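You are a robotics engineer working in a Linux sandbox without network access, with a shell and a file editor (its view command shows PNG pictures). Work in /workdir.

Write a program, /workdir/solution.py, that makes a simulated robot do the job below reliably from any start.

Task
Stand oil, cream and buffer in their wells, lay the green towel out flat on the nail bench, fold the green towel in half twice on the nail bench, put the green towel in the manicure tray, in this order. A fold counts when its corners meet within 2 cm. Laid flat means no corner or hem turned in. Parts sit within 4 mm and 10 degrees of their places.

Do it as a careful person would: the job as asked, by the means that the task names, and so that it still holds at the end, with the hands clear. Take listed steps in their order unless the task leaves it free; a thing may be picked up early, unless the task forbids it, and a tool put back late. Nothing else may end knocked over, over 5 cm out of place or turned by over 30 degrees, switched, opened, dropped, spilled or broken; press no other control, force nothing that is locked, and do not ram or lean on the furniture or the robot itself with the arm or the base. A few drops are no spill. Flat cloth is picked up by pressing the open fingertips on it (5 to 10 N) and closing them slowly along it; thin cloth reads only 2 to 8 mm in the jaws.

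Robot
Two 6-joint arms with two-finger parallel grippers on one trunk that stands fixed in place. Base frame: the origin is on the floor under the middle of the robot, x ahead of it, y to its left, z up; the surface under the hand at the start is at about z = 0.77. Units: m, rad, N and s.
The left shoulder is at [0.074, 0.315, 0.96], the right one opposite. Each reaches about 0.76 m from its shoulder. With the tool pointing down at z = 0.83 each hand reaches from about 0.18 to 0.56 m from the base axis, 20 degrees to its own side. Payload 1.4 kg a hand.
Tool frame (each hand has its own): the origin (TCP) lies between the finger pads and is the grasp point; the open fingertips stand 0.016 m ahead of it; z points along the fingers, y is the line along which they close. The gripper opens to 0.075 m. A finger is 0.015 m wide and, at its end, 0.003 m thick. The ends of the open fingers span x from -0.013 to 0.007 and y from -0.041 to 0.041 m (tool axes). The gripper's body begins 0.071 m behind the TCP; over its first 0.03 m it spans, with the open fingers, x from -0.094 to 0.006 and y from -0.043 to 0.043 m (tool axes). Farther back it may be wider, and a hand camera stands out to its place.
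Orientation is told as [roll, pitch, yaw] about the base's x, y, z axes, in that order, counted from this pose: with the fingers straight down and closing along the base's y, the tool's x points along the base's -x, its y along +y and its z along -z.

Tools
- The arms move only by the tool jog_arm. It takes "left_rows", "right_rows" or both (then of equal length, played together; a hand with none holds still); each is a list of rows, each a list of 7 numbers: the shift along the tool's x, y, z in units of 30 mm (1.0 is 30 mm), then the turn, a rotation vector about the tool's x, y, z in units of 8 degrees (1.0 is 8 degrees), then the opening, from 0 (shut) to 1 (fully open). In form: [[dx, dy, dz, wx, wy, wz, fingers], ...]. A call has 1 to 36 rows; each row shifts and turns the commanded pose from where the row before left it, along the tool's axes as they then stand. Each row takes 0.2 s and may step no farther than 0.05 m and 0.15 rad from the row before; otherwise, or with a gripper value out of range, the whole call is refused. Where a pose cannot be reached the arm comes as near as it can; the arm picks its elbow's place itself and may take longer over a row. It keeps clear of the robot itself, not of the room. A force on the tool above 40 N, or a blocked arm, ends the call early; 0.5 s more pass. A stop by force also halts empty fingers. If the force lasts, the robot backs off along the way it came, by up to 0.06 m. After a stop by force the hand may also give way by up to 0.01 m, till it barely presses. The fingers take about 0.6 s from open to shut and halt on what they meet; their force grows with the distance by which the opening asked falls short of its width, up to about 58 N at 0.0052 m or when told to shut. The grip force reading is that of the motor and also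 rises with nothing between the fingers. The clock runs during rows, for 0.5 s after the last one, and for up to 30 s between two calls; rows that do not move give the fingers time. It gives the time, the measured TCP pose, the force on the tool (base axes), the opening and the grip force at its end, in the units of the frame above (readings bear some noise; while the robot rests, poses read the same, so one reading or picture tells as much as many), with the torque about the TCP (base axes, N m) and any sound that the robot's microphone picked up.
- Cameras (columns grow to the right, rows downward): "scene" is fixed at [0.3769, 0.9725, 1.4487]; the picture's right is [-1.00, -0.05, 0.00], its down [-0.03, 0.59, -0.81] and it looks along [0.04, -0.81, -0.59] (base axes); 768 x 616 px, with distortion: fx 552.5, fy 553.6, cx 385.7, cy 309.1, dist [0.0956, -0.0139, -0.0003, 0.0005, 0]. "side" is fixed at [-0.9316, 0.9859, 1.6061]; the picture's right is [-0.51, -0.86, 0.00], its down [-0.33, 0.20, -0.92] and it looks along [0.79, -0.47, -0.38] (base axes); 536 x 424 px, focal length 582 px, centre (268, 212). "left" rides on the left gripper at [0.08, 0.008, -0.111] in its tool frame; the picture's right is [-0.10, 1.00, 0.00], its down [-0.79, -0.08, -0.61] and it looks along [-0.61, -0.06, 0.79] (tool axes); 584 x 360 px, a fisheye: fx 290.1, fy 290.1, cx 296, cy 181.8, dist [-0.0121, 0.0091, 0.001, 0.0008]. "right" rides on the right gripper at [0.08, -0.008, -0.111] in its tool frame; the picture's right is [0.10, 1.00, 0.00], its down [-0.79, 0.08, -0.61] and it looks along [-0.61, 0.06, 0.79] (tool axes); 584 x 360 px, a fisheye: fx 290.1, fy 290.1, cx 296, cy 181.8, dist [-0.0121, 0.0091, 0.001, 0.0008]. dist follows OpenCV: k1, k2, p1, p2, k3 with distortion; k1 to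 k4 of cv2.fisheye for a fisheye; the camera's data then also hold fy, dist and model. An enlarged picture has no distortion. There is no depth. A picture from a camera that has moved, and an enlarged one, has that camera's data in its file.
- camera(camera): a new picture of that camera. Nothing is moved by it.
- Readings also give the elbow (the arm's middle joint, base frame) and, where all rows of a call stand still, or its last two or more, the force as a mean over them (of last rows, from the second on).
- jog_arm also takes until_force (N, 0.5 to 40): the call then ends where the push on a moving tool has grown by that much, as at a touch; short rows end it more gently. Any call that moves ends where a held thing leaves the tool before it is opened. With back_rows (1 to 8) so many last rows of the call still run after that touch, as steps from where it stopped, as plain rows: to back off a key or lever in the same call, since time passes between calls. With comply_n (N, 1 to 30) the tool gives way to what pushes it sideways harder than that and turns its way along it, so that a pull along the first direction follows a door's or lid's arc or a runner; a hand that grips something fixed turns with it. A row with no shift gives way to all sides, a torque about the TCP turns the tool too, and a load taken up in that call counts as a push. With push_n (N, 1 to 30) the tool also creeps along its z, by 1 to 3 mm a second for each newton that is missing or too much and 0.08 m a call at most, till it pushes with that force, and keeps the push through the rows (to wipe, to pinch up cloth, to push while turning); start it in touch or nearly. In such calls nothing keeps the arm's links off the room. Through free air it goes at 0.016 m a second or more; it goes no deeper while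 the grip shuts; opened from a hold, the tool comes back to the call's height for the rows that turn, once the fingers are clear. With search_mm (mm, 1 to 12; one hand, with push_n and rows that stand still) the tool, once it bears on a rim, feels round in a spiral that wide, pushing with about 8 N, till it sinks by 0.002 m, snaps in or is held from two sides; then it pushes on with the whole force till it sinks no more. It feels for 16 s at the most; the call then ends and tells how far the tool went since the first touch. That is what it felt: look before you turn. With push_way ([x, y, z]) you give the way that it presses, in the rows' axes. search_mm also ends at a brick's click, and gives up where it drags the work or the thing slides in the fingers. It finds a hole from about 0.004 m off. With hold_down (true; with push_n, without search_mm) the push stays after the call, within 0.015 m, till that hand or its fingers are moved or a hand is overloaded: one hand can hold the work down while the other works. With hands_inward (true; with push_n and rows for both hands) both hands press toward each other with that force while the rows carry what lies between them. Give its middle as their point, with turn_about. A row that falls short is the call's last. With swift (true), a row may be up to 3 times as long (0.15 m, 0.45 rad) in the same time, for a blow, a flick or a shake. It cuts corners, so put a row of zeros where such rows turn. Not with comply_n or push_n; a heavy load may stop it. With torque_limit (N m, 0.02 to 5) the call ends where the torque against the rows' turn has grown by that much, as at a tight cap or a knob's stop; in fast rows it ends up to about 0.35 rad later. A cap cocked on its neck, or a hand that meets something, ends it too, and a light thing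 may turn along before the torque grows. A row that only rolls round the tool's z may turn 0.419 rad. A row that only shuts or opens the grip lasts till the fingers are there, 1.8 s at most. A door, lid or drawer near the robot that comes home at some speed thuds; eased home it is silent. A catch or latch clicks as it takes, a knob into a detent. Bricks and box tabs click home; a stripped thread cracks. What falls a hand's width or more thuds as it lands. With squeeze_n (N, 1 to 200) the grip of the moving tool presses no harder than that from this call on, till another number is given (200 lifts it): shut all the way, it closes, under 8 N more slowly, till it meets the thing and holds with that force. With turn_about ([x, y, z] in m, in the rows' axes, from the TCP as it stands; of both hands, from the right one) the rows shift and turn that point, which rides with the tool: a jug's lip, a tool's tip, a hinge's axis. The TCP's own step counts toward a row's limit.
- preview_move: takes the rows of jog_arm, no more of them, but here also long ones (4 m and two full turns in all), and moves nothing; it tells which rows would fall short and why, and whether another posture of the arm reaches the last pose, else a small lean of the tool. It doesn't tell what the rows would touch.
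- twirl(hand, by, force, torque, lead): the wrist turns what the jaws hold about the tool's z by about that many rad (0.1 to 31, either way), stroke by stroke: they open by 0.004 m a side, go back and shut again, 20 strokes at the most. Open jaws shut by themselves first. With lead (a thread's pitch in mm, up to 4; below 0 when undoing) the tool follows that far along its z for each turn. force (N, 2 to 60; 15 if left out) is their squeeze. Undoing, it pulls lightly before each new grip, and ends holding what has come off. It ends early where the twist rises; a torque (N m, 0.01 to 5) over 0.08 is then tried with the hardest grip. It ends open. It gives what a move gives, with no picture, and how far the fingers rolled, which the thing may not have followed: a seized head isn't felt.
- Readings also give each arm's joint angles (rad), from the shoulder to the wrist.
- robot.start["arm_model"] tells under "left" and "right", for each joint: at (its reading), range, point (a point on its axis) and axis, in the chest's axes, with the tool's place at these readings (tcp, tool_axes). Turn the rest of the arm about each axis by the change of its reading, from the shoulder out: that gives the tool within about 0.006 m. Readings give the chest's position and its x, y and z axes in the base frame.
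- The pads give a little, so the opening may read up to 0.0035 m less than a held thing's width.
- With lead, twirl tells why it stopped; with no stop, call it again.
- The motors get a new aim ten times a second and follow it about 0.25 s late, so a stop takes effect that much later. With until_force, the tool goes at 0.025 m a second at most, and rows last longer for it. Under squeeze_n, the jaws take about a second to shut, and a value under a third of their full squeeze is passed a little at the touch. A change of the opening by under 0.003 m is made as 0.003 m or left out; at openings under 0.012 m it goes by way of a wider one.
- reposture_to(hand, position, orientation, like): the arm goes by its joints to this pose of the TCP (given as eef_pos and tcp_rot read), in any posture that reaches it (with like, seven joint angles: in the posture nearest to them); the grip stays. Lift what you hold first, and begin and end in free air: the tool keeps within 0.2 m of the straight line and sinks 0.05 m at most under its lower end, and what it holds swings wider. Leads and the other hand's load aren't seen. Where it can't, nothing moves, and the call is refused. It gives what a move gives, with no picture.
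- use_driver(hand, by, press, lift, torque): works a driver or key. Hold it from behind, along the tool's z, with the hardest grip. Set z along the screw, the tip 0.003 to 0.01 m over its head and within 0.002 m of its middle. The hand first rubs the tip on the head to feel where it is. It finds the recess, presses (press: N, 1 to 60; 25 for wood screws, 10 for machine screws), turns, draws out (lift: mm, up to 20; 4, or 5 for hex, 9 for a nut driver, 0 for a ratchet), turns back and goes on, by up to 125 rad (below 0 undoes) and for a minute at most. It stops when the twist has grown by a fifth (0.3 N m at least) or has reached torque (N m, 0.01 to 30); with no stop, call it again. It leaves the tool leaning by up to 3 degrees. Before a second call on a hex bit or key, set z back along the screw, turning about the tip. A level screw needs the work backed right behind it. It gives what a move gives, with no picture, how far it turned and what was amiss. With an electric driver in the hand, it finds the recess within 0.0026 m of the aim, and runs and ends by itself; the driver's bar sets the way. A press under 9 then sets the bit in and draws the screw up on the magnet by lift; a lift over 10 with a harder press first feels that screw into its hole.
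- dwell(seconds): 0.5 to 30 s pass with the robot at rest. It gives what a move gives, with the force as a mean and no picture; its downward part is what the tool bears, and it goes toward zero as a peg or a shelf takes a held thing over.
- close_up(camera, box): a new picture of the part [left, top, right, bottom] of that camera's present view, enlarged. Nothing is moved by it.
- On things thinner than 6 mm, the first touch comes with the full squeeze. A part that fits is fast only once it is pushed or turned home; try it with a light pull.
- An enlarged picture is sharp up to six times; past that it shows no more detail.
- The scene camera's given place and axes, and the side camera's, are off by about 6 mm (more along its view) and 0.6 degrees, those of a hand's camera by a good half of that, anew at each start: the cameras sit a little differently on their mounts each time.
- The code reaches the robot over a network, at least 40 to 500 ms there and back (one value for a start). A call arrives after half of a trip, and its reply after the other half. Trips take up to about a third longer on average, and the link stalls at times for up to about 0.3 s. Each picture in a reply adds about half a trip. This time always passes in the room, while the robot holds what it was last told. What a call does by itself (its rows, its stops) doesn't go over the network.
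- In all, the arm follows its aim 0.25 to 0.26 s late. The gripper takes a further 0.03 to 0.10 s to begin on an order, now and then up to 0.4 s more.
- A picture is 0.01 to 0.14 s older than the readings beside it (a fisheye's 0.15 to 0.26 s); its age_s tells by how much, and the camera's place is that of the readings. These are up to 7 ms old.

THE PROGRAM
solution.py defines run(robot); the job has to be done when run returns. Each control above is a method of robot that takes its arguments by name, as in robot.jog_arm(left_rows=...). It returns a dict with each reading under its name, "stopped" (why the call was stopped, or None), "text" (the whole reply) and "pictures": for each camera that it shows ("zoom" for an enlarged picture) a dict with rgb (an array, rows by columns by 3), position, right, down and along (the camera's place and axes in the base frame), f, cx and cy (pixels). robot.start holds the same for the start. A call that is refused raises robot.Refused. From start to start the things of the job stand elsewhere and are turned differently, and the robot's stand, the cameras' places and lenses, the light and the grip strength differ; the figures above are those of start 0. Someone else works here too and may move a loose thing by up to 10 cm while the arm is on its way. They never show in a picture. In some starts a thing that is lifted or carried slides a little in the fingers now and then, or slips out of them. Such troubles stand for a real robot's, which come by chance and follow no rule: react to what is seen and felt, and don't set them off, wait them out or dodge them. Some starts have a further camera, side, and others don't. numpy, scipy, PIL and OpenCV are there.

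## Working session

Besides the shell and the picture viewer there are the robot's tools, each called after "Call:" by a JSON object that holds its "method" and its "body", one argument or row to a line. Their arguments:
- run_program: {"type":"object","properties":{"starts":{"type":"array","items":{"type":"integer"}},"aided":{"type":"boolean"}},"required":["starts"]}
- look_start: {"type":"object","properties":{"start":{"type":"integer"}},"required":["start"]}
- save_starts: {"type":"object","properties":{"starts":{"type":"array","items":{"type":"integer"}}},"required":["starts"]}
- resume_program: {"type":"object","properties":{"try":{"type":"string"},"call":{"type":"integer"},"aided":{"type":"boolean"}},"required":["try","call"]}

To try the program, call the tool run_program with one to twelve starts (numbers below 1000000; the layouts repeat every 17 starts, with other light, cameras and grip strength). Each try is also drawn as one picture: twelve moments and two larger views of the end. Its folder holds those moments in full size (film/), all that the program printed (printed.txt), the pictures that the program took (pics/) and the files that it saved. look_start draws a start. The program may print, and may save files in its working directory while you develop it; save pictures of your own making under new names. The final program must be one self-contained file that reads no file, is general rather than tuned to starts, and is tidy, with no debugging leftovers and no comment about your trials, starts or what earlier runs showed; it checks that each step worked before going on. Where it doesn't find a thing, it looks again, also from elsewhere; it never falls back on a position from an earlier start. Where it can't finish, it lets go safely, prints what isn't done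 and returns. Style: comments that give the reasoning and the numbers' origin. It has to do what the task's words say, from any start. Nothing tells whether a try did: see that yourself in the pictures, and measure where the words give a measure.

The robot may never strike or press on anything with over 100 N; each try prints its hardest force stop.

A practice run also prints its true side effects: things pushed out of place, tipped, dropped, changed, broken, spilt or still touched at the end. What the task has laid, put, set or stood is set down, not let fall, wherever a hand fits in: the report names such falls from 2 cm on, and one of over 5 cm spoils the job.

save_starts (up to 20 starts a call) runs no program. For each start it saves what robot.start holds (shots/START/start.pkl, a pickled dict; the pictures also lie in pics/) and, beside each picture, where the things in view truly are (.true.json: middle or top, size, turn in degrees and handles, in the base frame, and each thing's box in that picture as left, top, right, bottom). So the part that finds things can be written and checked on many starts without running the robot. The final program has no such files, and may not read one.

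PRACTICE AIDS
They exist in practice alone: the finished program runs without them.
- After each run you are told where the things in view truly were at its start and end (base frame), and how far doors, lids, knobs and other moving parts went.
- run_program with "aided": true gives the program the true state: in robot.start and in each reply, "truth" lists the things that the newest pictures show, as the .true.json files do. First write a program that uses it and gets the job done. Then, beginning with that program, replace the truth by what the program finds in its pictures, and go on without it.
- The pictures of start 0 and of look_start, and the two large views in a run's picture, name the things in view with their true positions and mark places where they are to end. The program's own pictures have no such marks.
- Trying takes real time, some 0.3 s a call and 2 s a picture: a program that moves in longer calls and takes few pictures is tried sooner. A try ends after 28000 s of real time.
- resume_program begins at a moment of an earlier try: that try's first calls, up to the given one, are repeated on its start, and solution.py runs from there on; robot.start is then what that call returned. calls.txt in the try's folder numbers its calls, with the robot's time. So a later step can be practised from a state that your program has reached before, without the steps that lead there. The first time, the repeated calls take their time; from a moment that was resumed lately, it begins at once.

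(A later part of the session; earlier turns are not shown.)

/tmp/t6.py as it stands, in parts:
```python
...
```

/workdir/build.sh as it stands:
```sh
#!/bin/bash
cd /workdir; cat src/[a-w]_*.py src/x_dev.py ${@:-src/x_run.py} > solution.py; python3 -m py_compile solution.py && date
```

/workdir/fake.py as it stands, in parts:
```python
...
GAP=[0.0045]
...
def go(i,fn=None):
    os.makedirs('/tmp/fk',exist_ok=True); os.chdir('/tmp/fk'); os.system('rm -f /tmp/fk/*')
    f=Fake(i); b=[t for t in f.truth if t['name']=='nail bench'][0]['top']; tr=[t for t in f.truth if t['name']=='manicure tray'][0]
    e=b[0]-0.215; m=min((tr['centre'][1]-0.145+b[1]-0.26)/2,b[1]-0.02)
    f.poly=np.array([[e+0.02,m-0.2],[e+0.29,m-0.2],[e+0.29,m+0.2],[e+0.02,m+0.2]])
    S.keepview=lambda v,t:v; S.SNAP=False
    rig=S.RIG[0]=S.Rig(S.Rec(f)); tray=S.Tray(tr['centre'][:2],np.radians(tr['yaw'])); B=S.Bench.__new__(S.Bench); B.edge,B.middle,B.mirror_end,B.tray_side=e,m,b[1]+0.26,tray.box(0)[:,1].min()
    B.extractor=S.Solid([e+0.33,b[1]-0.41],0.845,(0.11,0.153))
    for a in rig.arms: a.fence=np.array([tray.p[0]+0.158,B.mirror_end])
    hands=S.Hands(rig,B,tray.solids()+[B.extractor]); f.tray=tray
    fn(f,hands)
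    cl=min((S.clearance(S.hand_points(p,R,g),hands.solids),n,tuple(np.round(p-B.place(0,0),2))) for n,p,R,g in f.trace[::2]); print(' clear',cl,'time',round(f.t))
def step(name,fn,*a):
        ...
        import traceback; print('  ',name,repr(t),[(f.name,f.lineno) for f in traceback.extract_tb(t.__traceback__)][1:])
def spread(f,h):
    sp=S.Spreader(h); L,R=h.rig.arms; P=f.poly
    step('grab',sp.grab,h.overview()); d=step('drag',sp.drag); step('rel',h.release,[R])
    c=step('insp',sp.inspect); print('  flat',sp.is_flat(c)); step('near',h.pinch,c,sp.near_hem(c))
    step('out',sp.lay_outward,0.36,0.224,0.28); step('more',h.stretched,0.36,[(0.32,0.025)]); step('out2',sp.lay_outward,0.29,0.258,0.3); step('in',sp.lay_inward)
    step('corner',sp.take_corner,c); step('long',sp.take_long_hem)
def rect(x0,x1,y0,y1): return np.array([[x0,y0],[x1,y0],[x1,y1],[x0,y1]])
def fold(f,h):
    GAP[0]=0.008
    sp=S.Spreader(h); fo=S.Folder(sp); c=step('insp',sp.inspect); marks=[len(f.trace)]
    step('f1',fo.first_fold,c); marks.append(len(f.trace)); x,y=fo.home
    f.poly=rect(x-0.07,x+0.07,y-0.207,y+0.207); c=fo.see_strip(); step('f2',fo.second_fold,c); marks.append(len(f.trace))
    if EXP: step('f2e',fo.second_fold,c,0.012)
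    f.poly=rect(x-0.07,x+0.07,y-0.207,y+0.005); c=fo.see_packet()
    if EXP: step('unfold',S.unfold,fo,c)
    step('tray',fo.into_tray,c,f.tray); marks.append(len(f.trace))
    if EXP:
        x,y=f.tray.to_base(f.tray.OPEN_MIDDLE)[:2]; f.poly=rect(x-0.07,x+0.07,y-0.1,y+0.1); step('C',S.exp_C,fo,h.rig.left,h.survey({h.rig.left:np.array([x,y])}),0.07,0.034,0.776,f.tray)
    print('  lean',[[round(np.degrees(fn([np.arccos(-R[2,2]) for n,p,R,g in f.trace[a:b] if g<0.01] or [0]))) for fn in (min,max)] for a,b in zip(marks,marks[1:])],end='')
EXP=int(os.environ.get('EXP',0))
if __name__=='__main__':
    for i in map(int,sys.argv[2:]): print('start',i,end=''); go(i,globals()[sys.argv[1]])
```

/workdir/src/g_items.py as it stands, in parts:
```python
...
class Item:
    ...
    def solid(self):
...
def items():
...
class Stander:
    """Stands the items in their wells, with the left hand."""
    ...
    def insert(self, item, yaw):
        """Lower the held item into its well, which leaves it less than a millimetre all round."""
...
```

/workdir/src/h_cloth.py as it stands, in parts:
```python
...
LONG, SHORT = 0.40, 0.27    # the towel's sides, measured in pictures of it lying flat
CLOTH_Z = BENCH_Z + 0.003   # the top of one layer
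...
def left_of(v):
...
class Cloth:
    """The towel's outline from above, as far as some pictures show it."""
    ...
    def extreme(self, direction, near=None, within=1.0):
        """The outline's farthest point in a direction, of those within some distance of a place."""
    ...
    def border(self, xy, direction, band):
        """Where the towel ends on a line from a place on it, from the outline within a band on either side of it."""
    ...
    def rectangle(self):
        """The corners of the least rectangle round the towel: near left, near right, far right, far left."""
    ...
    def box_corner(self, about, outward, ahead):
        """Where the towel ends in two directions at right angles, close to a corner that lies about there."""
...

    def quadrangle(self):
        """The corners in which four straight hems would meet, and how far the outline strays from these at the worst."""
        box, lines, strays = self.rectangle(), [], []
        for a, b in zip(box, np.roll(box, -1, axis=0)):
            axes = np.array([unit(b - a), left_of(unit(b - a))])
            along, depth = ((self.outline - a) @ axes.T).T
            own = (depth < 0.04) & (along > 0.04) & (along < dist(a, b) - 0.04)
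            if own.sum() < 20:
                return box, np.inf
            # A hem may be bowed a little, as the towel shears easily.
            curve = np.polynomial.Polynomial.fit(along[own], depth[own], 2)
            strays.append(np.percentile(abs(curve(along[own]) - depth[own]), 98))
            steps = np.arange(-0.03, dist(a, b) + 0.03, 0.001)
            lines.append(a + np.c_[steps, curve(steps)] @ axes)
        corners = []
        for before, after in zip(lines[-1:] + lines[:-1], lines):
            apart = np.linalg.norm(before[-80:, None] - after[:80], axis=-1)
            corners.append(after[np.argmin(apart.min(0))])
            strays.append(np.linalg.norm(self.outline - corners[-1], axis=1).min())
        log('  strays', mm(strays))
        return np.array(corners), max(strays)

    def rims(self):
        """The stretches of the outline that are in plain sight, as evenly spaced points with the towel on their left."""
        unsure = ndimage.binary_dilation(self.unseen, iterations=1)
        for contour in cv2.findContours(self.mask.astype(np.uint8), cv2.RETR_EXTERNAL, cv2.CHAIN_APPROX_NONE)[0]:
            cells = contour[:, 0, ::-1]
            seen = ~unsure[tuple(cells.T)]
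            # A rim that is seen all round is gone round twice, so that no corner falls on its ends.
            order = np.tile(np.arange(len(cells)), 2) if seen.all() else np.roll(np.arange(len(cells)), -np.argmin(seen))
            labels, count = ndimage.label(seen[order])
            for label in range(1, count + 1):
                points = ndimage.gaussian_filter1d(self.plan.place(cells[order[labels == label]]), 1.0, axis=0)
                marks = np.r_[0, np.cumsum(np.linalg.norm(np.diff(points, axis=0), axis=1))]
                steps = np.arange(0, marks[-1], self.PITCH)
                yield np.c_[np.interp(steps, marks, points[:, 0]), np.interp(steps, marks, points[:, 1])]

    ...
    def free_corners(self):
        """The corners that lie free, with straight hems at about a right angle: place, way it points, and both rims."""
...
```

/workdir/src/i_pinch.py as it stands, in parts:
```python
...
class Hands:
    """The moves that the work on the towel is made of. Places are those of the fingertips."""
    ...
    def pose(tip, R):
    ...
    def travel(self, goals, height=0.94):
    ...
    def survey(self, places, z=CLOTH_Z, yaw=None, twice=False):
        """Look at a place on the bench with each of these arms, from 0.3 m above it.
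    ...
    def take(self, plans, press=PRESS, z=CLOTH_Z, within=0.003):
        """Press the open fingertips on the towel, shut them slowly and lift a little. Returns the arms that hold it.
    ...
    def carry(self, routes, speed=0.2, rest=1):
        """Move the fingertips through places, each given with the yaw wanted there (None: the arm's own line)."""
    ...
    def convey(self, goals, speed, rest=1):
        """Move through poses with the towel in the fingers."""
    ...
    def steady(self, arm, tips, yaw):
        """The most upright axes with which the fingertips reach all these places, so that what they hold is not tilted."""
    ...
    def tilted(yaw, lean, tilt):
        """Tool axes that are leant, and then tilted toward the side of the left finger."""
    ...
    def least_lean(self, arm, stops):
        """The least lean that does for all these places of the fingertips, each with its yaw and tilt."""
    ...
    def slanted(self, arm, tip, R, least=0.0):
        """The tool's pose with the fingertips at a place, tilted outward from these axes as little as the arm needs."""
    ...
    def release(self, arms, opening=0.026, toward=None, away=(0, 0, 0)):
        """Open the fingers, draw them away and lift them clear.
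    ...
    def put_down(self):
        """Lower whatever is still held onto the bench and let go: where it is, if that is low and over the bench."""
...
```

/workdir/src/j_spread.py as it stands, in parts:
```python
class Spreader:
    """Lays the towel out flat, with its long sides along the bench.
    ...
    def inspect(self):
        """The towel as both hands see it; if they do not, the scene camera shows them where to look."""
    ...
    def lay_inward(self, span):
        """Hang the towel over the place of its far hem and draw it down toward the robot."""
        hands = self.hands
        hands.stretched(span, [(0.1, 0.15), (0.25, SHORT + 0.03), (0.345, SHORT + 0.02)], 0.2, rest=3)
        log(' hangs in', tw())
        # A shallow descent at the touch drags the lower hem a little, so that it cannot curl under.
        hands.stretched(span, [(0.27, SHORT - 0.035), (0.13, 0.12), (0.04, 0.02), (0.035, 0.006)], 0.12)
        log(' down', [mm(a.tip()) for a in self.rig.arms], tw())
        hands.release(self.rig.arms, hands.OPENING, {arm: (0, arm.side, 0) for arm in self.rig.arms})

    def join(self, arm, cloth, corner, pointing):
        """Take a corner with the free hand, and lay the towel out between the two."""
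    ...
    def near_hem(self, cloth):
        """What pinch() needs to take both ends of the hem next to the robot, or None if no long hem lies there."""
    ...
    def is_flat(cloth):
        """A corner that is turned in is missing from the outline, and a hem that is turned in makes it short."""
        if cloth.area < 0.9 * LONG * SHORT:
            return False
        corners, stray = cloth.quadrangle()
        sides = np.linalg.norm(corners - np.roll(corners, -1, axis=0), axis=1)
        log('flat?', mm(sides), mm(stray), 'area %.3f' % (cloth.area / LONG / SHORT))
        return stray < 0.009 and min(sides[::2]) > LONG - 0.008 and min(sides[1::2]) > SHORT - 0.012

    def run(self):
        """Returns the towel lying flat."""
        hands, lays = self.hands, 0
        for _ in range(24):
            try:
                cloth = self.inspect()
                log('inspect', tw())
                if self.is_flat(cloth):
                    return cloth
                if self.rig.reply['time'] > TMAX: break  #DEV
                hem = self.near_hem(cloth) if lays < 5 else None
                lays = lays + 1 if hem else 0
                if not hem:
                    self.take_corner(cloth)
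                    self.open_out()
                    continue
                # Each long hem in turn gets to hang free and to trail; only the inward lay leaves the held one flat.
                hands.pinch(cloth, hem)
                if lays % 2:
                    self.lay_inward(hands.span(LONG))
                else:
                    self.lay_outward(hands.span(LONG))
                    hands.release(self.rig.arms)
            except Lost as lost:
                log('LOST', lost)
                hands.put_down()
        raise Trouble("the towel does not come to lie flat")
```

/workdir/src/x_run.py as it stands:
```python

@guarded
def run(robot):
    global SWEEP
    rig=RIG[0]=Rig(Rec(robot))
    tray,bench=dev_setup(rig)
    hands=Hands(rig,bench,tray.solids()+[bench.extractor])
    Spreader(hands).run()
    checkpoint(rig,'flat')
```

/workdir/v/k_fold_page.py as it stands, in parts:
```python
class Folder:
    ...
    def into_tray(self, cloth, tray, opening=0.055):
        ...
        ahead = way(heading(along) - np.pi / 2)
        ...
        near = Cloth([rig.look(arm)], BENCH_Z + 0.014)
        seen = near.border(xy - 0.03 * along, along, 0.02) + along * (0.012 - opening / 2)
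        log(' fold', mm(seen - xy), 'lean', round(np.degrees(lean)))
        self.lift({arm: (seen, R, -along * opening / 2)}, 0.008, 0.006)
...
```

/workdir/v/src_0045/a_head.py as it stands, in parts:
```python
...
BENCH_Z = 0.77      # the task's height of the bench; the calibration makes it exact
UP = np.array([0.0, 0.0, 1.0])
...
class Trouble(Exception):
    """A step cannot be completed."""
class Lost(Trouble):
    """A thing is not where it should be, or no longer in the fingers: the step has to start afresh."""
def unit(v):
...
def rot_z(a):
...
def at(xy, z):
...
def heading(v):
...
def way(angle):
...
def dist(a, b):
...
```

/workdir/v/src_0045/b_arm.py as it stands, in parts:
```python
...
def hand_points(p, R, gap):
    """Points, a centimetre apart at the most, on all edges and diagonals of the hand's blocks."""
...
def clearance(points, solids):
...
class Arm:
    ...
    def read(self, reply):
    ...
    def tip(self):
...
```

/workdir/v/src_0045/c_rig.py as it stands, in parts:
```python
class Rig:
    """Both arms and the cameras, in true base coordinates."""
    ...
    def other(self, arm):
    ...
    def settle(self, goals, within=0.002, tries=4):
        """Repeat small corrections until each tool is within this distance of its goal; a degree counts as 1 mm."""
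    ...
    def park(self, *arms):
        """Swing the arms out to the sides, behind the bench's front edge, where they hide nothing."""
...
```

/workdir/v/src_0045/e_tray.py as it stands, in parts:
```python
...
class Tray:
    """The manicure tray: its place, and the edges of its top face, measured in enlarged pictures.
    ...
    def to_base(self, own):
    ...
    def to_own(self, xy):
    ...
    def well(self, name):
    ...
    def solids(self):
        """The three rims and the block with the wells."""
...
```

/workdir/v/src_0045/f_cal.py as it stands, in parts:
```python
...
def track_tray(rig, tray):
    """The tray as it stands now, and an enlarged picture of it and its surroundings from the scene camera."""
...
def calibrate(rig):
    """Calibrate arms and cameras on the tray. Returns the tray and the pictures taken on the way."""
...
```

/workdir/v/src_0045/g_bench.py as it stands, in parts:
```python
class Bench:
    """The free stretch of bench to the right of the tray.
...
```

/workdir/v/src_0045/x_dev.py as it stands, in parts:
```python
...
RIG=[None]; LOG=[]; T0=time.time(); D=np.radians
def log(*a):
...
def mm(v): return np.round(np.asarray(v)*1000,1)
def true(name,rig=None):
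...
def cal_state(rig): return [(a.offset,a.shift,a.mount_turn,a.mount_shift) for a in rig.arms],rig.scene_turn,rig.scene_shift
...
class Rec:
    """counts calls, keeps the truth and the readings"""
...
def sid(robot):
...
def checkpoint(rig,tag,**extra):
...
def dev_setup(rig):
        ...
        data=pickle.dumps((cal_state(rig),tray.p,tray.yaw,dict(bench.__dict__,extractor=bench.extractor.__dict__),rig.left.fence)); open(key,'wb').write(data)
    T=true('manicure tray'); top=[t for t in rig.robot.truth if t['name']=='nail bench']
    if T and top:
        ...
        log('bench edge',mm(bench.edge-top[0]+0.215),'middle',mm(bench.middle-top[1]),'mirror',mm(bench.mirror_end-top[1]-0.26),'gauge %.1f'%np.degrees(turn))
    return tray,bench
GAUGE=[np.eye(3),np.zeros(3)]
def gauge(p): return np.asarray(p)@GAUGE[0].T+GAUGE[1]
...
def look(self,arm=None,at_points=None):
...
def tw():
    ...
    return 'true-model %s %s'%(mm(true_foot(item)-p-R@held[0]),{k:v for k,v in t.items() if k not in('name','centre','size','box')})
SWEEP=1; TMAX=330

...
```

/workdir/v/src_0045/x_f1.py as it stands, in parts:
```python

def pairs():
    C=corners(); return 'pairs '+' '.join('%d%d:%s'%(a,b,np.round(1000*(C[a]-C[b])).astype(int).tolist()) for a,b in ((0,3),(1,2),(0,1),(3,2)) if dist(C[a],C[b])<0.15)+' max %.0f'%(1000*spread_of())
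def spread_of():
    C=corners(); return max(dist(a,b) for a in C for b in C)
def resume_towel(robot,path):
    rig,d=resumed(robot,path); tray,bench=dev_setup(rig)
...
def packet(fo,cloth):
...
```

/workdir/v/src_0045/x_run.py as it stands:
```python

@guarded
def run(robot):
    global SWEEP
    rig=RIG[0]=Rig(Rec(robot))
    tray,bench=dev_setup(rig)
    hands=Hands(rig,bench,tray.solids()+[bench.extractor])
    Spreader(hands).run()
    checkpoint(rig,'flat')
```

View /workdir/v/a.png

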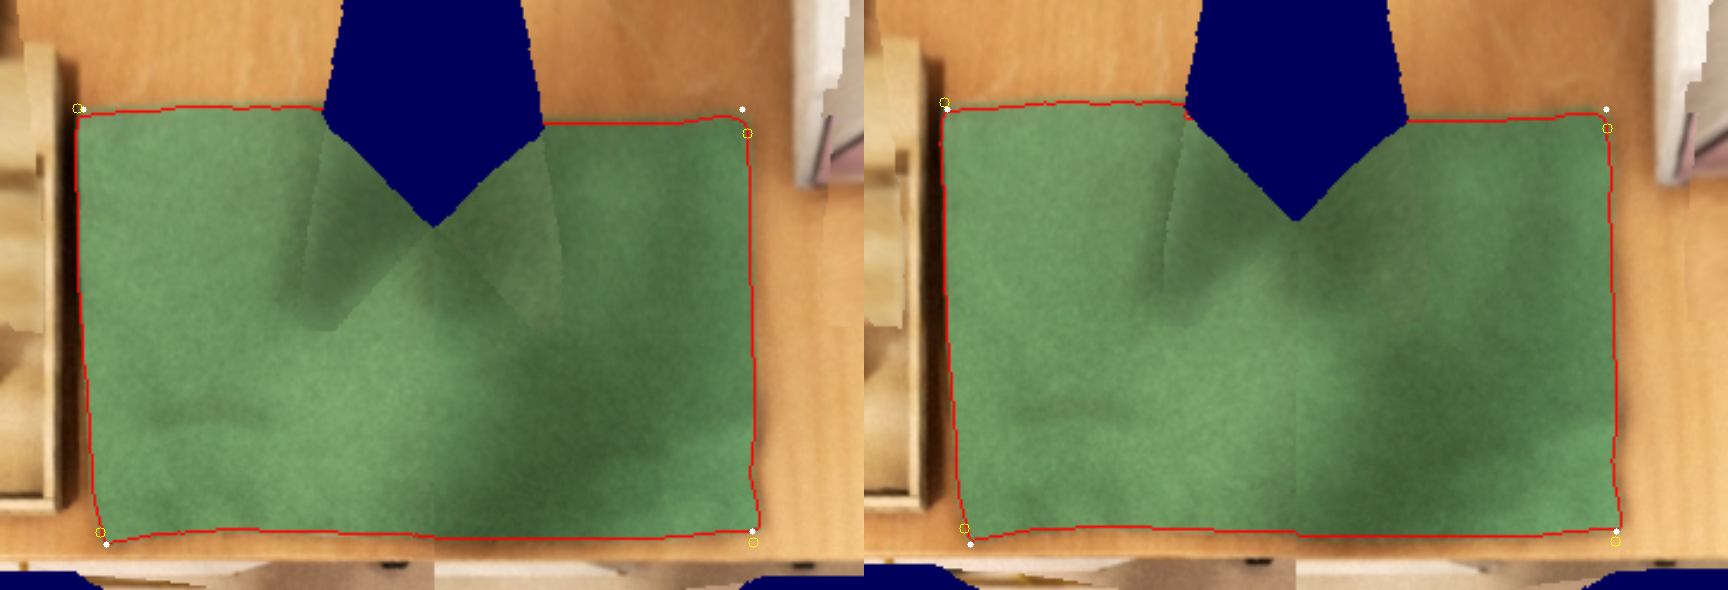

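```bash
cd /workdir && python3 - <<'EOF'
def sub(path,old,new):
    s=open(path).read(); assert s.count(old)==1,(path,old,s.count(old)); open(path,'w').write(s.replace(old,new))
p='src/h_cloth.py'; s=open(p).read()
s=s[:s.index('    def quadrangle(self):')]+s[s.index('    def rims(self):'):]; open(p,'w').write(s)
p='src/j_spread.py'; s=open(p).read()
a,b=s.index('        if cloth.area < 0.9 * LONG * SHORT:'),s.index('    def run(self):')
s=s[:a]+'''        free = [corner for corner, _, _ in cloth.free_corners()]
        if cloth.area < 0.92 * LONG * SHORT or not free:
            return False
        box = cloth.rectangle()
        corners = np.array([min(free, key=lambda corner: dist(corner, place)) for place in box])
        sides = np.linalg.norm(corners - np.roll(corners, -1, axis=0), axis=1)
        log('flat?', mm(sides), mm(np.linalg.norm(corners - box, axis=1)), 'area %.3f' % (cloth.area / LONG / SHORT))
        # The least that this towel turns in is 2 cm; the cameras measure a side to within 1 cm.
        return (np.linalg.norm(corners - box, axis=1).max() < 0.04 and min(sides[::2]) > LONG - 0.012
                and min(sides[1::2]) > SHORT - 0.018 and np.mean(sides[1::2]) > SHORT - 0.012)

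'''+s[b:]; open(p,'w').write(s)
sub(p,'(0.04, 0.02), (0.035, 0.006)]','(0.048, 0.02), (0.043, 0.006)]')
EOF
cat > src/k_fold.py <<'EOF'


class Folder:
    """Folds the flat towel twice and puts it in the tray."""

    INSET = 0.03    # how far from the short hems the first fold is pinched
    # The second fold leaves the outer layer 2 cm behind the inner one, as it has farther to go round. Pinches that
    # are turned by this much (rad) slide the halves of the first fold along each other, which makes up for half of it.
    SKEW = 0.3
    TILT = -0.28    # rad: at the packet's fold, this brings the outer fingertip lower than the inner by its thickness

    def __init__(self, hands, tray):
        self.hands, self.rig, self.bench, self.tray = hands, hands.rig, hands.bench, tray
        # The once folded towel is laid where the right hand reaches both its ends, clear of the tray.
        self.home = np.array([self.bench.edge + 0.11, min(-0.155, tray.box(0)[:, 1].min() - LONG / 2 - 0.042)])
        self.packet = None  # about where the twice folded towel lies

    @staticmethod
    def axes(cloth):
        """The middle of the towel's rectangle, the way of its longer sides (to the left), and its length and width."""
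        a, b, c, _ = corners = cloth.rectangle()
        long, short = sorted([a - b, c - b], key=np.linalg.norm, reverse=True)
        return corners.mean(0), unit(long) * np.sign(long[1]), np.linalg.norm(long), np.linalg.norm(short)

    def checked(self, cloth, lengths, widths, what):
        """The towel, if it makes a full rectangle of about this size. Layers that do not meet make it larger."""
        _, _, length, width = self.axes(cloth)
        log(what, mm([length, width]), 'fill %.2f' % (cloth.area / length / width), pairs(), tw())
        if not (lengths[0] < length < lengths[1] and widths[0] < width < widths[1] and cloth.area > 0.8 * length * width):
            raise Lost("the towel is not %s" % what)
        return cloth

    def hover(self, places, opening, height=0.05):
        """Bring the open fingers over places, each given with the tool's axes."""
        for arm in places:
            arm.grip = opening / 0.075
        self.hands.travel({arm: self.hands.slanted(arm, at(xy, BENCH_Z + height), R) for arm, (xy, R) in places.items()}, 0.9)

    def lift(self, plans, height, least, press=Hands.PRESS):
        """Pinch up the towel where its top lies so high; the jaws have to read at least so much."""
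        hands = self.hands
        hands.holding = {arm: np.zeros(2) for arm in hands.take(plans, press, BENCH_Z + height, 0.0015)}
        if min(arm.gap for arm in plans) < least:
            raise Lost("the towel does not come up in the fingers")

    def see_flat(self):
        cloth = Spreader(self.hands).inspect()
        if not Spreader.is_flat(cloth):
            raise Lost("the towel no longer lies flat")
        return cloth

    def first_fold(self, cloth):
        """Long hem onto long hem, with both hands.

        A pinch leaves a ripple that would spoil the corners' meeting, so the towel is pinched on the line of the fold.
        Lifted, its halves hang side by side with their corners free, and they are drawn down onto the bench together.
        """
        hands, rig = self.hands, self.rig
        middle, along, _, _ = self.axes(cloth)
        ahead = -left_of(along)
        places = {}
        for arm in rig.arms:
            xy = middle + arm.side * along * (LONG / 2 - self.INSET)
            places[arm] = xy, hands.steady(arm, [at(xy, BENCH_Z + h) for h in (-0.01, 0.03)], heading(-arm.side * along) + self.SKEW)
        self.hover(places, hands.OPENING)
        for arm, (xy, R) in places.items():
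            near, outward = Cloth([rig.look(arm)]), arm.side * along
            centre, end = near.centre(xy, ahead, 0.018), near.border(xy - 0.02 * outward, outward, 0.03)
            if true('green towel'): C = corners(); ends = C[np.argsort(C[:, 1] * arm.side)[2:], :2]; log(' true', mm(np.dot(ends.mean(0) - centre, ahead)), mm(dist(*ends)))  #DEV
            log(' centre', arm.name, mm(centre - xy), 'inset', mm(dist(end, xy)), 'width', mm(dist(near.border(xy, ahead, 0.018), near.border(xy, -ahead, 0.018))))
            if dist(centre, xy) > 0.025 or abs(np.dot(end - xy, outward) - self.INSET) > 0.025:
                raise Lost("the towel has been moved")
            places[arm] = centre, R
        self.lift({arm: (xy, R, (0, 0)) for arm, (xy, R) in places.items()}, 0.003, 0.003)
        span, depth = dist(*(xy for xy, _ in places.values())), SHORT / 2 - hands.OPENING / 2
        routes = {}
        for arm, (xy, R) in places.items():
            end, R = self.home + [-0.07, arm.side * span / 2], rot_z(-self.SKEW) @ R
            # The way down is shallow while the hems touch, so that both halves trail and neither can splay forward.
            routes[arm] = [hands.slanted(arm, at(xy, BENCH_Z + depth + 0.045), R)] + [
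                hands.slanted(arm, at(end + [back, 0], BENCH_Z + h), rot_z(-heading(ahead)) @ R) for back, h in (
                    (depth + 0.08, depth + 0.05), (depth + 0.075, depth + 0.035), (depth - 0.025, depth - 0.025),
                    (0.03, 0.035), (0, 0.012))]
        hands.convey({arm: route[:2] for arm, route in routes.items()}, 0.12, rest=3)
        log(' hangs', [mm(a.gap) for a in rig.arms], [mm(a.tip()) for a in rig.arms], [round(np.degrees(a.lean())) for a in rig.arms], tw())
        hands.convey({arm: route[2:] for arm, route in routes.items()}, 0.1)
        log(' down', [mm(a.tip()) for a in rig.arms], tw())
        hands.release(rig.arms, 0.04)

    def see_strip(self):
        places = {arm: self.home + [-0.02, 0.16 * arm.side] for arm in self.rig.arms}
        return self.checked(self.hands.survey(places, CLOTH_Z + 0.003, 0.0), (0.39, 0.445), (0.125, 0.168), "folded once")

    def second_fold(self, cloth):
        """Short hem onto short hem: the right hand turns the left half over like a page, and the other stays as it lies.

        One finger stands on the bench beyond the hem and sweeps both layers up against the other, which pins them.
        """
        hands, rig, arm = self.hands, self.rig, self.rig.right
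        opening, reach, inset = 0.07, 0.063, 0.042   # the inner finger stands so far from the short and the long hem
        along = self.axes(cloth)[1]
        start, goal = (cloth.extreme(side * along - left_of(along)) for side in (1, -1))
        along = unit(start - goal)
        ahead = -left_of(along)
        place = lambda: start - inset * ahead - along * (reach - opening / 2)
        yaw = heading(ahead)
        lean = hands.least_lean(arm, [(at(place() + 0.01 * along, BENCH_Z + h), yaw, -0.05) for h in (-0.01, 0.04)])
        R = hands.tilted(yaw, lean, -0.05)
        rig.park(rig.left)
        self.hover({arm: (place(), R)}, opening)
        start = Cloth([rig.look(arm)], CLOTH_Z + 0.003).box_corner(start, along, ahead)
        if true('green towel'): C = corners()[:, :2]; log(' start', mm(start), mm((C - start) @ along), mm((C - start) @ ahead), 'lean %.0f' % np.degrees(lean))  #DEV
        self.lift({arm: (place(), R, -along * opening / 2)}, 0.005, 0.006, 0.018)
        spot, held = hands.pinched[arm], start - hands.pressed[arm] + along * opening / 2
        # By as much as the hand fell short of its sweep, the towel has been dragged to the left.
        goal = goal + along * (opening / 2 - np.dot(hands.pressed[arm] - spot, along))
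        # Let go, the hem springs out to 26 mm less than the length it was held by, and 9 mm ahead (both measured).
        end = lambda: goal + along * (np.dot(held, along) - 0.026) - ahead * (np.dot(held, ahead) + 0.009)
        # The arc keeps inside the circle round the fold, so that the lower half is never pulled at.
        arc = lambda *stops: [hands.pose(at(spot + s * (end() - spot), BENCH_Z + h), hands.tilted(yaw, lean, tilt))
                              for s, h, tilt in stops]
        hands.convey({arm: arc((0.15, 0.055, 0), (0.4, 0.08, 0), (0.6, 0.08, 0))}, 0.1, rest=2)
        log(' mid', mm(arm.gap), 'held', mm(held), tw())
        try:
            if arm.gap < 0.006:
                raise Lost("a layer slipped from the fingers")
            goal = Cloth([rig.look(arm)], CLOTH_Z + 0.003).box_corner(goal, -along, ahead)
        except Lost:
            hands.convey({arm: arc((0.4, 0.08, 0), (0.15, 0.055, 0), (0, 0.02, 0))}, 0.1)
            raise
        if true('green towel'): C = corners()[:, :2]; log(' goal', mm(goal), mm((C - goal) @ along), mm((C - goal) @ ahead))  #DEV
        route = arc((0.82, 0.06, 0.5), (0.94, 0.035, 0.8), (1, 0.016, 0.8))
        hands.convey({arm: route}, 0.1)
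        rig.settle({arm: route[-1]}, 0.003, 1)
        log(' down', mm(arm.gap), mm(arm.tip() - at(end(), BENCH_Z)), tw())
        # Freed, the pinched hem springs open. The lower finger is then drawn out from under it.
        hands.release([arm], opening, {arm: UP}, at(-opening * along, 0.01))
        self.packet = goal + along * LONG / 4 - ahead * SHORT / 4

    def see_packet(self):
        arm = self.rig.right if self.packet[1] < 0 else self.rig.left
        self.rig.park(self.rig.other(arm))
        cloth = self.hands.survey({arm: self.packet}, CLOTH_Z + 0.01, 0.0, twice=True)
        self.packet = self.axes(cloth)[0]
        return self.checked(cloth, (0.185, 0.228), (0.125, 0.172), "folded twice")

    def into_tray(self, cloth):
        """Take the packet by its fold, which holds all layers together, and draw it over the rim into the open part."""
        hands, rig, arm, opening = self.hands, self.rig, self.rig.left, 0.055
        tray = self.tray = track_tray(rig, self.tray)[0]
        middle, along, length, _ = self.axes(cloth)
        # One finger stands on the bench beside the fold and pushes it up against the other, which pins the packet.
        yaw, xy = heading(-left_of(along)), middle + along * (length / 2 + 0.012 - opening / 2)
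        lean = hands.least_lean(arm, [(at(xy - along * back, BENCH_Z + h), yaw, self.TILT)
                                      for back in (0, 0.03) for h in (-0.005, 0.035)])
        R = hands.tilted(yaw, lean, self.TILT)
        self.hover({arm: (xy, R)}, opening, 0.06)
        near = Cloth([rig.look(arm)], BENCH_Z + 0.014)
        seen = near.centre(xy - 0.03 * along, left_of(along), 0.015)
        seen = near.border(seen, along, 0.02) + along * (0.012 - opening / 2)
        log(' fold', mm(seen - xy), 'lean', round(np.degrees(lean)))
        if dist(seen, xy) > 0.03:
            raise Lost("the towel has been moved")
        self.lift({arm: (seen, R, -along * opening / 2)}, 0.008, 0.006)
        route, last = self.way_in(tray, hands.pinched[arm], along, length, lean)
        try:
            hands.convey({arm: route}, 0.12)
            log(' enters', mm(arm.gap), tw())
            hands.convey({arm: last}, 0.08)
        finally:
            self.packet = arm.tip()[:2] - 0.07 * along
        log(' down', mm(arm.tip()), tw())
        hands.release([arm], 0.028)

    def way_in(self, tray, spot, along, length, lean):
        """The poses by which the left hand draws the packet from a spot into the tray, and those that set it down."""
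        hands, arm = self.hands, self.rig.left
        quarters = round(tray.yaw / (np.pi / 2))
        yaw = tray.yaw - quarters * np.pi / 2
        inward, goal = way(yaw + np.pi / 2), tray.to_base(tray.OPEN_MIDDLE)[:2]
        # The hems trail 3 cm less than the packet's length behind the fingers, and have to clear the rim.
        stop = max(length / 2, length + 0.006 - tray.OPEN_HALF[1 - quarters % 2]) - 0.03
        stops = [(goal + s * inward, h) for s, h in ((-0.17, 0.065), (0.0, 0.06), (stop - 0.015, 0.045), (stop, 0.026))]
        stops = [(xy, h) for xy, h in stops[:2] if np.dot(xy - spot, inward) > 0.06] + stops[2:]
        # A trailing end follows late, so the hand swings a little beyond the tray's line first.
        if np.dot(stops[0][0] - spot, inward) > 0.15:
            aside = np.dot(goal - spot, left_of(inward))
            stops.insert(0, (spot + 0.11 * inward + 1.2 * aside * left_of(inward), 0.06))
        # The hand stays as it is, unless its camera would come near the things in the wells.
        for less in np.linspace(0, lean, 9):
            poses = [hands.pose(at(xy, BENCH_Z + h), hands.tilted(yaw, lean - less * (np.dot(xy - goal, inward) > -0.2), self.TILT))
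                     for xy, h in stops]
            if min(clearance(hand_points(*pose, 0.028), hands.solids[-len(tray.WELLS):]) for pose in poses) > 0.015:
                break
        log(' way in', 'lean %.2f less %.2f' % (lean, less), mm(stop))
        start = hands.pose(at(spot + 0.03 * along, BENCH_Z + 0.05), hands.tilted(heading(-left_of(along)), lean, self.TILT))
        return [start] + poses[:-1], poses[-1:]

    def in_tray(self, cloth):
        """Whether the packet lies within the tray's rims, or at least within its walls where it is longer than they."""
        beyond = (abs(self.tray.to_own(cloth.outline) - Tray.OPEN_MIDDLE) - Tray.OPEN_HALF).max(0)
        log(' beyond', mm(beyond))
        return np.all(beyond < [0.008, 0.02])

    def repeat(self, see, step, cloth=None):
        """Do a step, and again if it fails but leaves the towel in shape; see() objects if it does not."""
        for _ in range(3):
            cloth = cloth or see()
            try:
                return step(cloth)
            except Lost as lost:
                log('LOST', lost)
                self.hands.put_down()
                cloth = None
        raise Lost("the towel cannot be taken up")

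    def run(self, done):
        """Do the towel's steps, and note each in done. If a fold goes wrong, the towel is laid out flat again."""
        first = len(done)
        for _ in range(6):
            del done[first:]
            cloth = Spreader(self.hands).run()
            done.append("flat")
            checkpoint(self.rig, 'flat%d' % _)  #DEV
            try:
                self.repeat(self.see_flat, self.first_fold, cloth)
                self.repeat(self.see_strip, self.second_fold)
                cloth = self.see_packet()
                break
            except Lost as lost:
                log('LOST', lost)
                self.hands.put_down()
        else:
            raise Trouble("the folds do not come out right")
        done.append("folded")
        checkpoint(self.rig, 'packet', packet=self.packet)  #DEV
        for _ in range(3):
            self.repeat(self.see_packet, self.into_tray, cloth)
            cloth = self.see_packet()
            if self.in_tray(cloth):
                done.append("in the tray")
                return
        raise Trouble("the towel does not lie within the tray")
EOF
cat > src/m_main.py <<'EOF'


# ------------------------------------------------------------------------------------------------ the job

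STEPS = ["oil, cream and buffer stood in their wells", "the towel laid out flat", "the towel folded twice",
         "the towel put in the tray"]


def job(robot):
    rig, done, hands = Rig(robot), [], None
    RIG[0] = rig  #DEV
    try:
        tray, views = calibrate(rig)
        bench = Bench(views, tray)
        for arm in rig.arms:
            arm.fence[1] = bench.mirror_end
        dev_gauge(rig, tray, bench)  #DEV
        stander = Stander(rig, tray, bench)
        stander.run()
        done.append("stood")
        checkpoint(rig, 'stood')  #DEV
        hands = Hands(rig, bench, [bench.extractor] + stander.solids())
        Folder(hands, stander.tray).run(done)
        # Whatever has left its well in the meantime is stood there again.
        done.remove("stood")
        stander.run()
        done.append("stood")
    except (Trouble, robot.Refused) as trouble:
        log('TROUBLE', trouble)
        print("Stopped:", trouble)
    try:
        if hands:
            hands.put_down()
        rig.park()
    except (Trouble, robot.Refused) as trouble:
        print("The hands could not be drawn back:", trouble)
    missing = [step for step, key in zip(STEPS, ("stood", "flat", "folded", "in the tray")) if key not in done]
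    print("Not done: " + "; ".join(missing) if missing else "The job is done.")
EOF
python3 - <<'EOF'
p='/workdir/src/x_dev.py'; s=open(p).read()
old=s[s.index("    T=true('manicure tray'); top="):s.index("GAUGE=[np.eye(3)")]
s=s.replace(old,"    dev_gauge(rig,tray,bench,False)\n    return tray,bench\ndef dev_gauge(rig,tray,bench,save=True):\n    if save: open('/workdir/cache/c_%s.pkl'%sid(rig.robot),'wb').write(pickle.dumps((cal_state(rig),tray.p,tray.yaw,dict(bench.__dict__,extractor=bench.extractor.__dict__),rig.left.fence)))\n"+old.replace("    return tray,bench\n",""))
s=s.replace("TMAX=330","TMAX=900")
s+='''
def pairs():
    if not true('green towel'): return ''
    C=corners(); return 'pairs '+' '.join('%d%d:%s'%(a,b,np.round(1000*(C[a]-C[b])).astype(int).tolist()) for a,b in itertools.combinations(range(4),2) if dist(C[a],C[b])<0.1)
'''
open(p,'w').write(s)
open('/workdir/src/x_run.py','w').write('''
@guarded
def run(robot):
    job(Rec(robot))
''')
EOF
./build.sh; python3 /tmp/t6.py 2>&1 | head -12; sed -n 125,169p src/e_tray.py
```

```text
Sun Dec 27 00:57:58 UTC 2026
    flat? [405.2 255.6 408.7 267.1] [18.6  6.1 15.5  8.6] area 0.980
018_start12 24 True 0.98
    flat? [404.6 255.2 411.2 266.3] [19.   6.  16.1  8.1] area 0.978
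035_start12 1 True 0.98
018_start12 28 False 0.7
018_start12 20 False 0.78
018_start2 11 False 0.75
    flat? [404.3 256.9 407.6 264.6] [19.1  7.  17.5  9.4] area 0.978
026_start12 1 True 0.98
runs/035_start12/s007_second_fold.pkl end [ 4.2 -3.8] side [-11.7   2.3]
runs/035_start12/s009_second_fold.pkl end [-4.2 -7.2] side [-2.7 -7.6]
runs/027_start12/s007_second_fold.pkl end [3.2 0.2] side [-0.2 -8.2]
    Returns how many edge points fit, and the information matrix of the camera's turn and shift (base axes).
    """
    image = paleness(view, 0.8)
    points, inward = tray.to_base(TRAY_EDGE), TRAY_INWARD @ tray.R.T
    for reach in reaches:
        uv = view.project(points)
        normal = unit(view.project(points + 1e-4 * np.cross(inward, UP)) - uv)[:, ::-1] * [1, -1]
        normal *= np.sign(np.sum(normal * (view.project(points + 1e-4 * inward) - uv), 1))[:, None]
        uv, weight = match_edges(image, uv, normal, reach)

        def misses(x):
            seen = view.pixels((points - view.p - x[3:]) @ (rot_vec(x[:3]) @ view.R))
            return np.r_[weight * np.sum((seen - uv) * normal, 1), 0.3 * x[:3] / turn, 0.3 * x[3:] / shift]

        fit = least_squares(misses, np.zeros(6), loss="cauchy", f_scale=0.15 * reach + 0.1,
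                            x_scale=[1, 1, 1, 0.3, 0.3, 0.3], max_nfev=12)
        view.R, view.p = rot_vec(fit.x[:3]) @ view.R, view.p + fit.x[3:]
    good = (weight > 0) & (abs(fit.fun[:-6]) < 0.6 * weight)
    # Neighbouring points share their errors, so each counts as 1 px rather than the 0.3 px it scatters.
    return int(good.sum()), fit.jac[:-6].T @ fit.jac[:-6]


def search_camera(view, tray, turn, shift):
    """Fit a hand camera whose pose is still off by up to this turn and shift, from several first guesses."""
    image = paleness(view, 1.5)
    pairs = [tray.to_base(TRAY_EDGE[::3] + d * TRAY_INWARD[::3]) for d in (0.0025, -0.003)]
    pivot = tray.p - view.p
    rng = np.random.default_rng(0)
    # A guess turns the view (which slides the picture) and swings the camera round the tray (which warps it).
    step = 0.003 / np.linalg.norm(pivot)
    grid = step * np.arange(-round(turn / step), round(turn / step) + 1)
    turns = rot_vec(np.array([[a, b, 0] for a in grid for b in grid]) @ view.R.T)
    guesses = []
    for k in range(24):
        swing = rot_vec(rng.normal(size=3) * turn / 3 * (k > 0))
        p = tray.p - swing @ pivot + unit(pivot) * rng.normal() * shift / 3 * (k > 0)
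        axes = turns @ swing @ view.R
        support = edge_support(*[sample(image, view.pixels((points - p) @ axes), np.nan) for points in pairs])
        guesses.append((support.max(), p, axes[np.argmax(support)]))
    fits = []
    for _, view.p, view.R in sorted(guesses, key=lambda g: -g[0])[:4]:
        fits.append(fit_camera(view, tray) + (view.p, view.R))
    count, information, view.p, view.R = max(fits, key=lambda f: f[0])
    return count, information
```

```bash
cd /workdir && python3 - <<'EOF'
def sub(path,old,new):
    s=open(path).read(); assert s.count(old)==1,(path,old,s.count(old)); open(path,'w').write(s.replace(old,new))
sub('src/j_spread.py','min(sides[1::2]) > SHORT - 0.018 and np.mean(sides[1::2]) > SHORT - 0.012','min(sides[1::2]) > SHORT - 0.023 and np.mean(sides[1::2]) > SHORT - 0.016')
s=open('fake.py').read()
s=s.replace("    hands=S.Hands(rig,B,tray.solids()+[B.extractor]); f.tray=tray\n","""    its=S.items()
    for it in its: it.foot,it.yaw=tray.well(it.name),tray.yaw
    hands=S.Hands(rig,B,[B.extractor]+tray.solids()+[it.solid() for it in its]); f.tray=tray; S.track_tray=lambda rig,tray:(rig.park(),(tray,None))[1]; S.checkpoint=lambda *a,**k:0; S.true=lambda *a:None
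""")
s=s.replace("""    cl=min((S.clearance(S.hand_points(p,R,g),hands.solids),n,tuple(np.round(p-B.place(0,0),2))) for n,p,R,g in f.trace[::2]); print(' clear',cl,'time',round(f.t))""",
"""    for nm,so in (('ext',hands.solids[:1]),('tray',hands.solids[1:5]),('items',hands.solids[5:])):
        cl=min((round(1000*S.clearance(S.hand_points(p,R,g),so)),n[0],np.round(p-B.place(0,0),2).tolist()) for n,p,R,g in f.trace[::2])
        if cl[0]<20: print(' ',nm,cl,end='')
    print('  time',round(f.t))""")
a=s.index('def spread(f,h):'); b=s.index("EXP=int(")
s=s[:a]+'''def rect(x0,x1,y0,y1): return np.array([[x0,y0],[x1,y0],[x1,y1],[x0,y1]])
def spread(f,h):
    sp=S.Spreader(h); L,R=h.rig.arms; P=f.poly; B=h.bench; pl=lambda *uv: np.array([B.place(u,v)[:2] for u,v in uv])
    c=step('insp',sp.inspect); print('  flat',sp.is_flat(c),end=''); hem=sp.near_hem(c); step('near',h.pinch,c,hem)
    step('out',sp.lay_outward,0.36); step('in',sp.lay_inward,0.3)
    drag=sp.drag; lay=sp.lay_outward
    def d():
        r=drag(); g=R.tip()[:2]; f.poly=np.array([g+[-0.02,-0.02],g+[0.03,-0.02],g+[0.13,0.33],g+[0.07,0.42],g+[0.0,0.36]]); return r
    def l(span):
        lay(span); f.poly=pl((0.3,0.2),(0.06,0.08),(0.3,-0.19))
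    sp.drag=d; sp.lay_outward=l
    for k in range(3):
        f.poly=pl((0.05,0.05),(0.05,-0.1),(0.22,-0.12),(0.2,0.08)); c=sp.inspect(); step('corner',sp.take_corner,c); step('open',sp.open_out); h.put_down()
    step('corner',sp.take_corner,sp.inspect()); h.carry({R:[(B.place(0.1,0,0.4),None)]}); h.put_down()
def fold(f,h):
    GAP[0]=0.008
    fo=S.Folder(h,f.tray); c=step('insp',fo.see_flat); marks=[len(f.trace)]
    step('f1',fo.first_fold,c); marks.append(len(f.trace)); x,y=fo.home
    f.poly=rect(x-0.075,x+0.07,y-0.207,y+0.207); c=fo.see_strip(); step('f2',fo.second_fold,c); marks.append(len(f.trace))
    f.poly=rect(x-0.075,x+0.07,y-0.207,y-0.0); fo.packet=np.array([x,y-0.1]); c=fo.see_packet()
    step('tray',fo.into_tray,c); marks.append(len(f.trace))
    x,y=f.tray.to_base(f.tray.OPEN_MIDDLE)[:2]; f.poly=rect(x-0.07,x+0.07,y-0.135,y+0.07); c=step('see',fo.see_packet)
    if c: print(' in',fo.in_tray(c),end=''); step('again',fo.into_tray,c)
    print('  lean',[[round(np.degrees(fn([np.arccos(-R[2,2]) for n,p,R,g in f.trace[a:b] if g<0.01] or [0]))) for fn in (min,max)] for a,b in zip(marks,marks[1:])],[l.split('way in')[1].strip() for l in open('log.txt') if 'way in' in l],end='')
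'''+s[b:]
open('fake.py','w').write(s)
EOF
./build.sh; (python3 fake.py fold 0 1 2 3 4 5 6 7 8 > /tmp/o1 2>&1 & python3 fake.py fold 9 10 11 12 13 14 15 16 > /tmp/o2 2>&1; wait); cat /tmp/o1 /tmp/o2 | cut -c1-260
```

```text
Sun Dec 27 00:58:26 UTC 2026
start 0   tray Lost('the towel is not where it was expected') [('into_tray', 1950), ('centre', 1297), ('border', 1292)]
   see Lost('the towel is not folded twice') [('see_packet', 1936), ('checked', 1821)]
  lean [[0, 27], [8, 46], [0, 0]] []  ext (14, 'r', [0.12, -0.38, 0.03])  time 86
start 1   tray Lost('the towel is not where it was expected') [('into_tray', 1950), ('centre', 1297), ('border', 1292)]
   see Lost('the towel is not folded twice') [('see_packet', 1936), ('checked', 1821)]
  lean [[0, 26], [8, 46], [0, 0]] []  ext (14, 'r', [0.12, -0.23, 0.03])  time 85
start 2   tray Lost('the towel is not where it was expected') [('into_tray', 1950), ('centre', 1297), ('border', 1292)]
   see Lost('the towel is not folded twice') [('see_packet', 1936), ('checked', 1821)]
  lean [[0, 27], [8, 46], [0, 0]] []  ext (14, 'r', [0.12, -0.36, 0.03])  time 85
start 3   tray Lost('the towel is not where it was expected') [('into_tray', 1950), ('centre', 1297), ('border', 1292)]
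 in False  lean [[0, 32], [19, 49], [0, 0]] ['lean 0.00 less 0.00 71.2']  tray (16, 'l', [0.13, 0.43, 0.02])  time 105
start 4   tray Lost('the towel is not where it was expected') [('into_tray', 1950), ('centre', 1297), ('border', 1292)]
 in False  lean [[0, 26], [8, 46], [0, 0]] ['lean 0.00 less 0.00 71.3']  ext (14, 'r', [0.12, -0.21, 0.03])  tray (18, 'l', [0.13, 0.42, 0.02])  time 104
start 5   tray Lost('the towel is not where it was expected') [('into_tray', 1950), ('centre', 1297), ('border', 1292)]
   see Lost('the towel is not folded twice') [('see_packet', 1936), ('checked', 1821)]
  lean [[0, 26], [8, 46], [0, 0]] []  ext (15, 'r', [0.12, -0.31, 0.03])  time 84
start 6   tray Lost('the towel is not where it was expected') [('into_tray', 1950), ('centre', 1297), ('border', 1292)]
   see Lost('the towel is not folded twice') [('see_packet', 1936), ('checked', 1821)]
  lean [[0, 26], [8, 46], [0, 0]] []  ext (16, 'r', [0.12, -0.25, 0.03])  time 85
start 7   tray Lost('the towel is not where it was expected') [('into_tray', 1950), ('centre', 1297), ('border', 1292)]
   see Lost('the towel is not folded twice') [('see_packet', 1936), ('checked', 1821)]
  lean [[0, 26], [10, 47], [0, 0]] []  ext (16, 'r', [0.12, -0.3, 0.03])  time 82
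start 8   tray Lost('the towel is not where it was expected') [('into_tray', 1950), ('centre', 1297), ('border', 1292)]
   see Lost('the towel is not folded twice') [('see_packet', 1936), ('checked', 1821)]
  lean [[0, 26], [8, 46], [0, 0]] ['lean 0.00 less 0.00 71.3']  ext (16, 'r', [0.12, -0.28, 0.03])  time 85
start 9   tray Lost('the towel is not where it was expected') [('into_tray', 1950), ('centre', 1297), ('border', 1292)]
 in False  lean [[0, 32], [19, 49], [0, 0]] ['lean 0.00 less 0.00 72.0']  tray (18, 'l', [0.13, 0.43, 0.02])  time 105
start 10   tray Lost("a place is out of the left arm's reach") [('into_tray', 1945), ('least_lean', 1574)]
   see Lost('the towel is not folded twice') [('see_packet', 1936), ('checked', 1821)]
  lean [[0, 38], [29, 53], [0, 0]] []  time 69
start 11   tray Lost('the towel is not where it was expected') [('into_tray', 1950), ('centre', 1297), ('border', 1292)]
   see Lost('the towel is not folded twice') [('see_packet', 1936), ('checked', 1821)]
  lean [[0, 37], [19, 49], [0, 0]] []  time 84
start 12   tray Lost('the towel is not where it was expected') [('into_tray', 1950), ('centre', 1297), ('border', 1292)]
   see Lost('the towel is not folded twice') [('see_packet', 1936), ('checked', 1821)]
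  lean [[0, 37], [19, 49], [0, 0]] []  time 84
start 13   tray Lost('the towel is not where it was expected') [('into_tray', 1950), ('centre', 1297), ('border', 1292)]
   see Lost('the towel is not folded twice') [('see_packet', 1936), ('checked', 1821)]
  lean [[0, 37], [19, 49], [0, 0]] []  time 84
start 14   tray Lost('the towel is not where it was expected') [('into_tray', 1950), ('centre', 1297), ('border', 1292)]
   see Lost('the towel is not folded twice') [('see_packet', 1936), ('checked', 1821)]
  lean [[0, 26], [8, 46], [0, 0]] []  ext (15, 'r', [0.12, -0.28, 0.03])  time 84
start 15   tray Lost('the towel is not where it was expected') [('into_tray', 1950), ('centre', 1297), ('border', 1292)]
 in False  lean [[0, 17], [0, 46], [0, 0]] ['lean 0.00 less 0.00 71.2']  ext (0, 'r', [0.13, -0.21, 0.03])  tray (18, 'l', [0.13, 0.43, 0.02])  time 105
start 16   tray Lost('the towel is not where it was expected') [('into_tray', 1950), ('centre', 1297), ('border', 1292)]
 in False  lean [[0, 31], [19, 49], [0, 0]] ['lean 0.00 less 0.00 71.3']  tray (16, 'l', [0.13, 0.43, 0.02])  time 105
```

```bash
cd /workdir && python3 - <<'EOF'
def sub(path,old,new):
    s=open(path).read(); assert s.count(old)==1,(path,old,s.count(old)); open(path,'w').write(s.replace(old,new))
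p='src/k_fold.py'
sub(p,'''        seen = near.centre(xy - 0.03 * along, left_of(along), 0.015)
        seen = near.border(seen, along, 0.02) + along * (0.012 - opening / 2)
''','''        seen = near.border(xy - 0.03 * along, along, 0.02) + along * (0.012 - opening / 2)
''')
sub(p,'''        lean = hands.least_lean(arm, [(at(place() + 0.01 * along, BENCH_Z + h), yaw, -0.05) for h in (-0.01, 0.04)])
''','''        # Some lean keeps the hand's body from the extractor at the end of the turn.
        lean = max(hands.least_lean(arm, [(at(place() + 0.01 * along, BENCH_Z + h), yaw, -0.05) for h in (-0.01, 0.04)]), 0.25)
''')
EOF
./build.sh; cat > /tmp/t8.py <<'EOF'
import sys; sys.path.insert(0,'/workdir')
import fake, solution as S, numpy as np
def f(fk,h):
    L,R=h.rig.arms; e=h.bench.edge
    def ll(arm,st):
        try: return round(np.degrees(h.least_lean(arm,st)))
        except S.Lost: return None
    print()
    for dx in (0,-0.02):
      for hy in (-0.155,-0.135,-0.115):
        x=e+0.11+dx
        r=ll(R,[(S.at([x+0.07-0.042,hy+0.207-0.018],0.77+hh),0,-0.05) for hh in (-0.01,0.04)])
        print(dx,hy,'R',r,'L',[ll(L,[(S.at([x+off,hy-0.0155-b],0.77+hh),yaw,-0.28) for b in (0,0.03) for hh in (-0.005,0.035)]) for off,yaw in ((0,0),(-0.015,0),(0,-0.15),(0,-0.3))])
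for i in sys.argv[1:]: fake.go(int(i),lambda fk,h:(f(fk,h),h.rig.park()))
EOF
python3 /tmp/t8.py 10 3
```

```text
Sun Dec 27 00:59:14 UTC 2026

0 -0.155 R 32 L [None, None, None, 42]
0 -0.135 R 34 L [40, 37, 39, 37]
0 -0.115 R 39 L [34, 32, 34, 34]
-0.02 -0.155 R 27 L [42, 39, 39, 39]
-0.02 -0.135 R 30 L [36, 32, 34, 34]
-0.02 -0.115 R 34 L [30, 27, 30, 30]
  time 4

0 -0.155 R 20 L [34, 32, 33, 33]
0 -0.135 R 24 L [29, 26, 29, 29]
0 -0.115 R 29 L [23, 20, 24, 24]
-0.02 -0.155 R 17 L [30, 27, 29, 29]
-0.02 -0.135 R 20 L [24, 20, 24, 24]
-0.02 -0.115 R 24 L [19, 16, 20, 21]
  time 3
```

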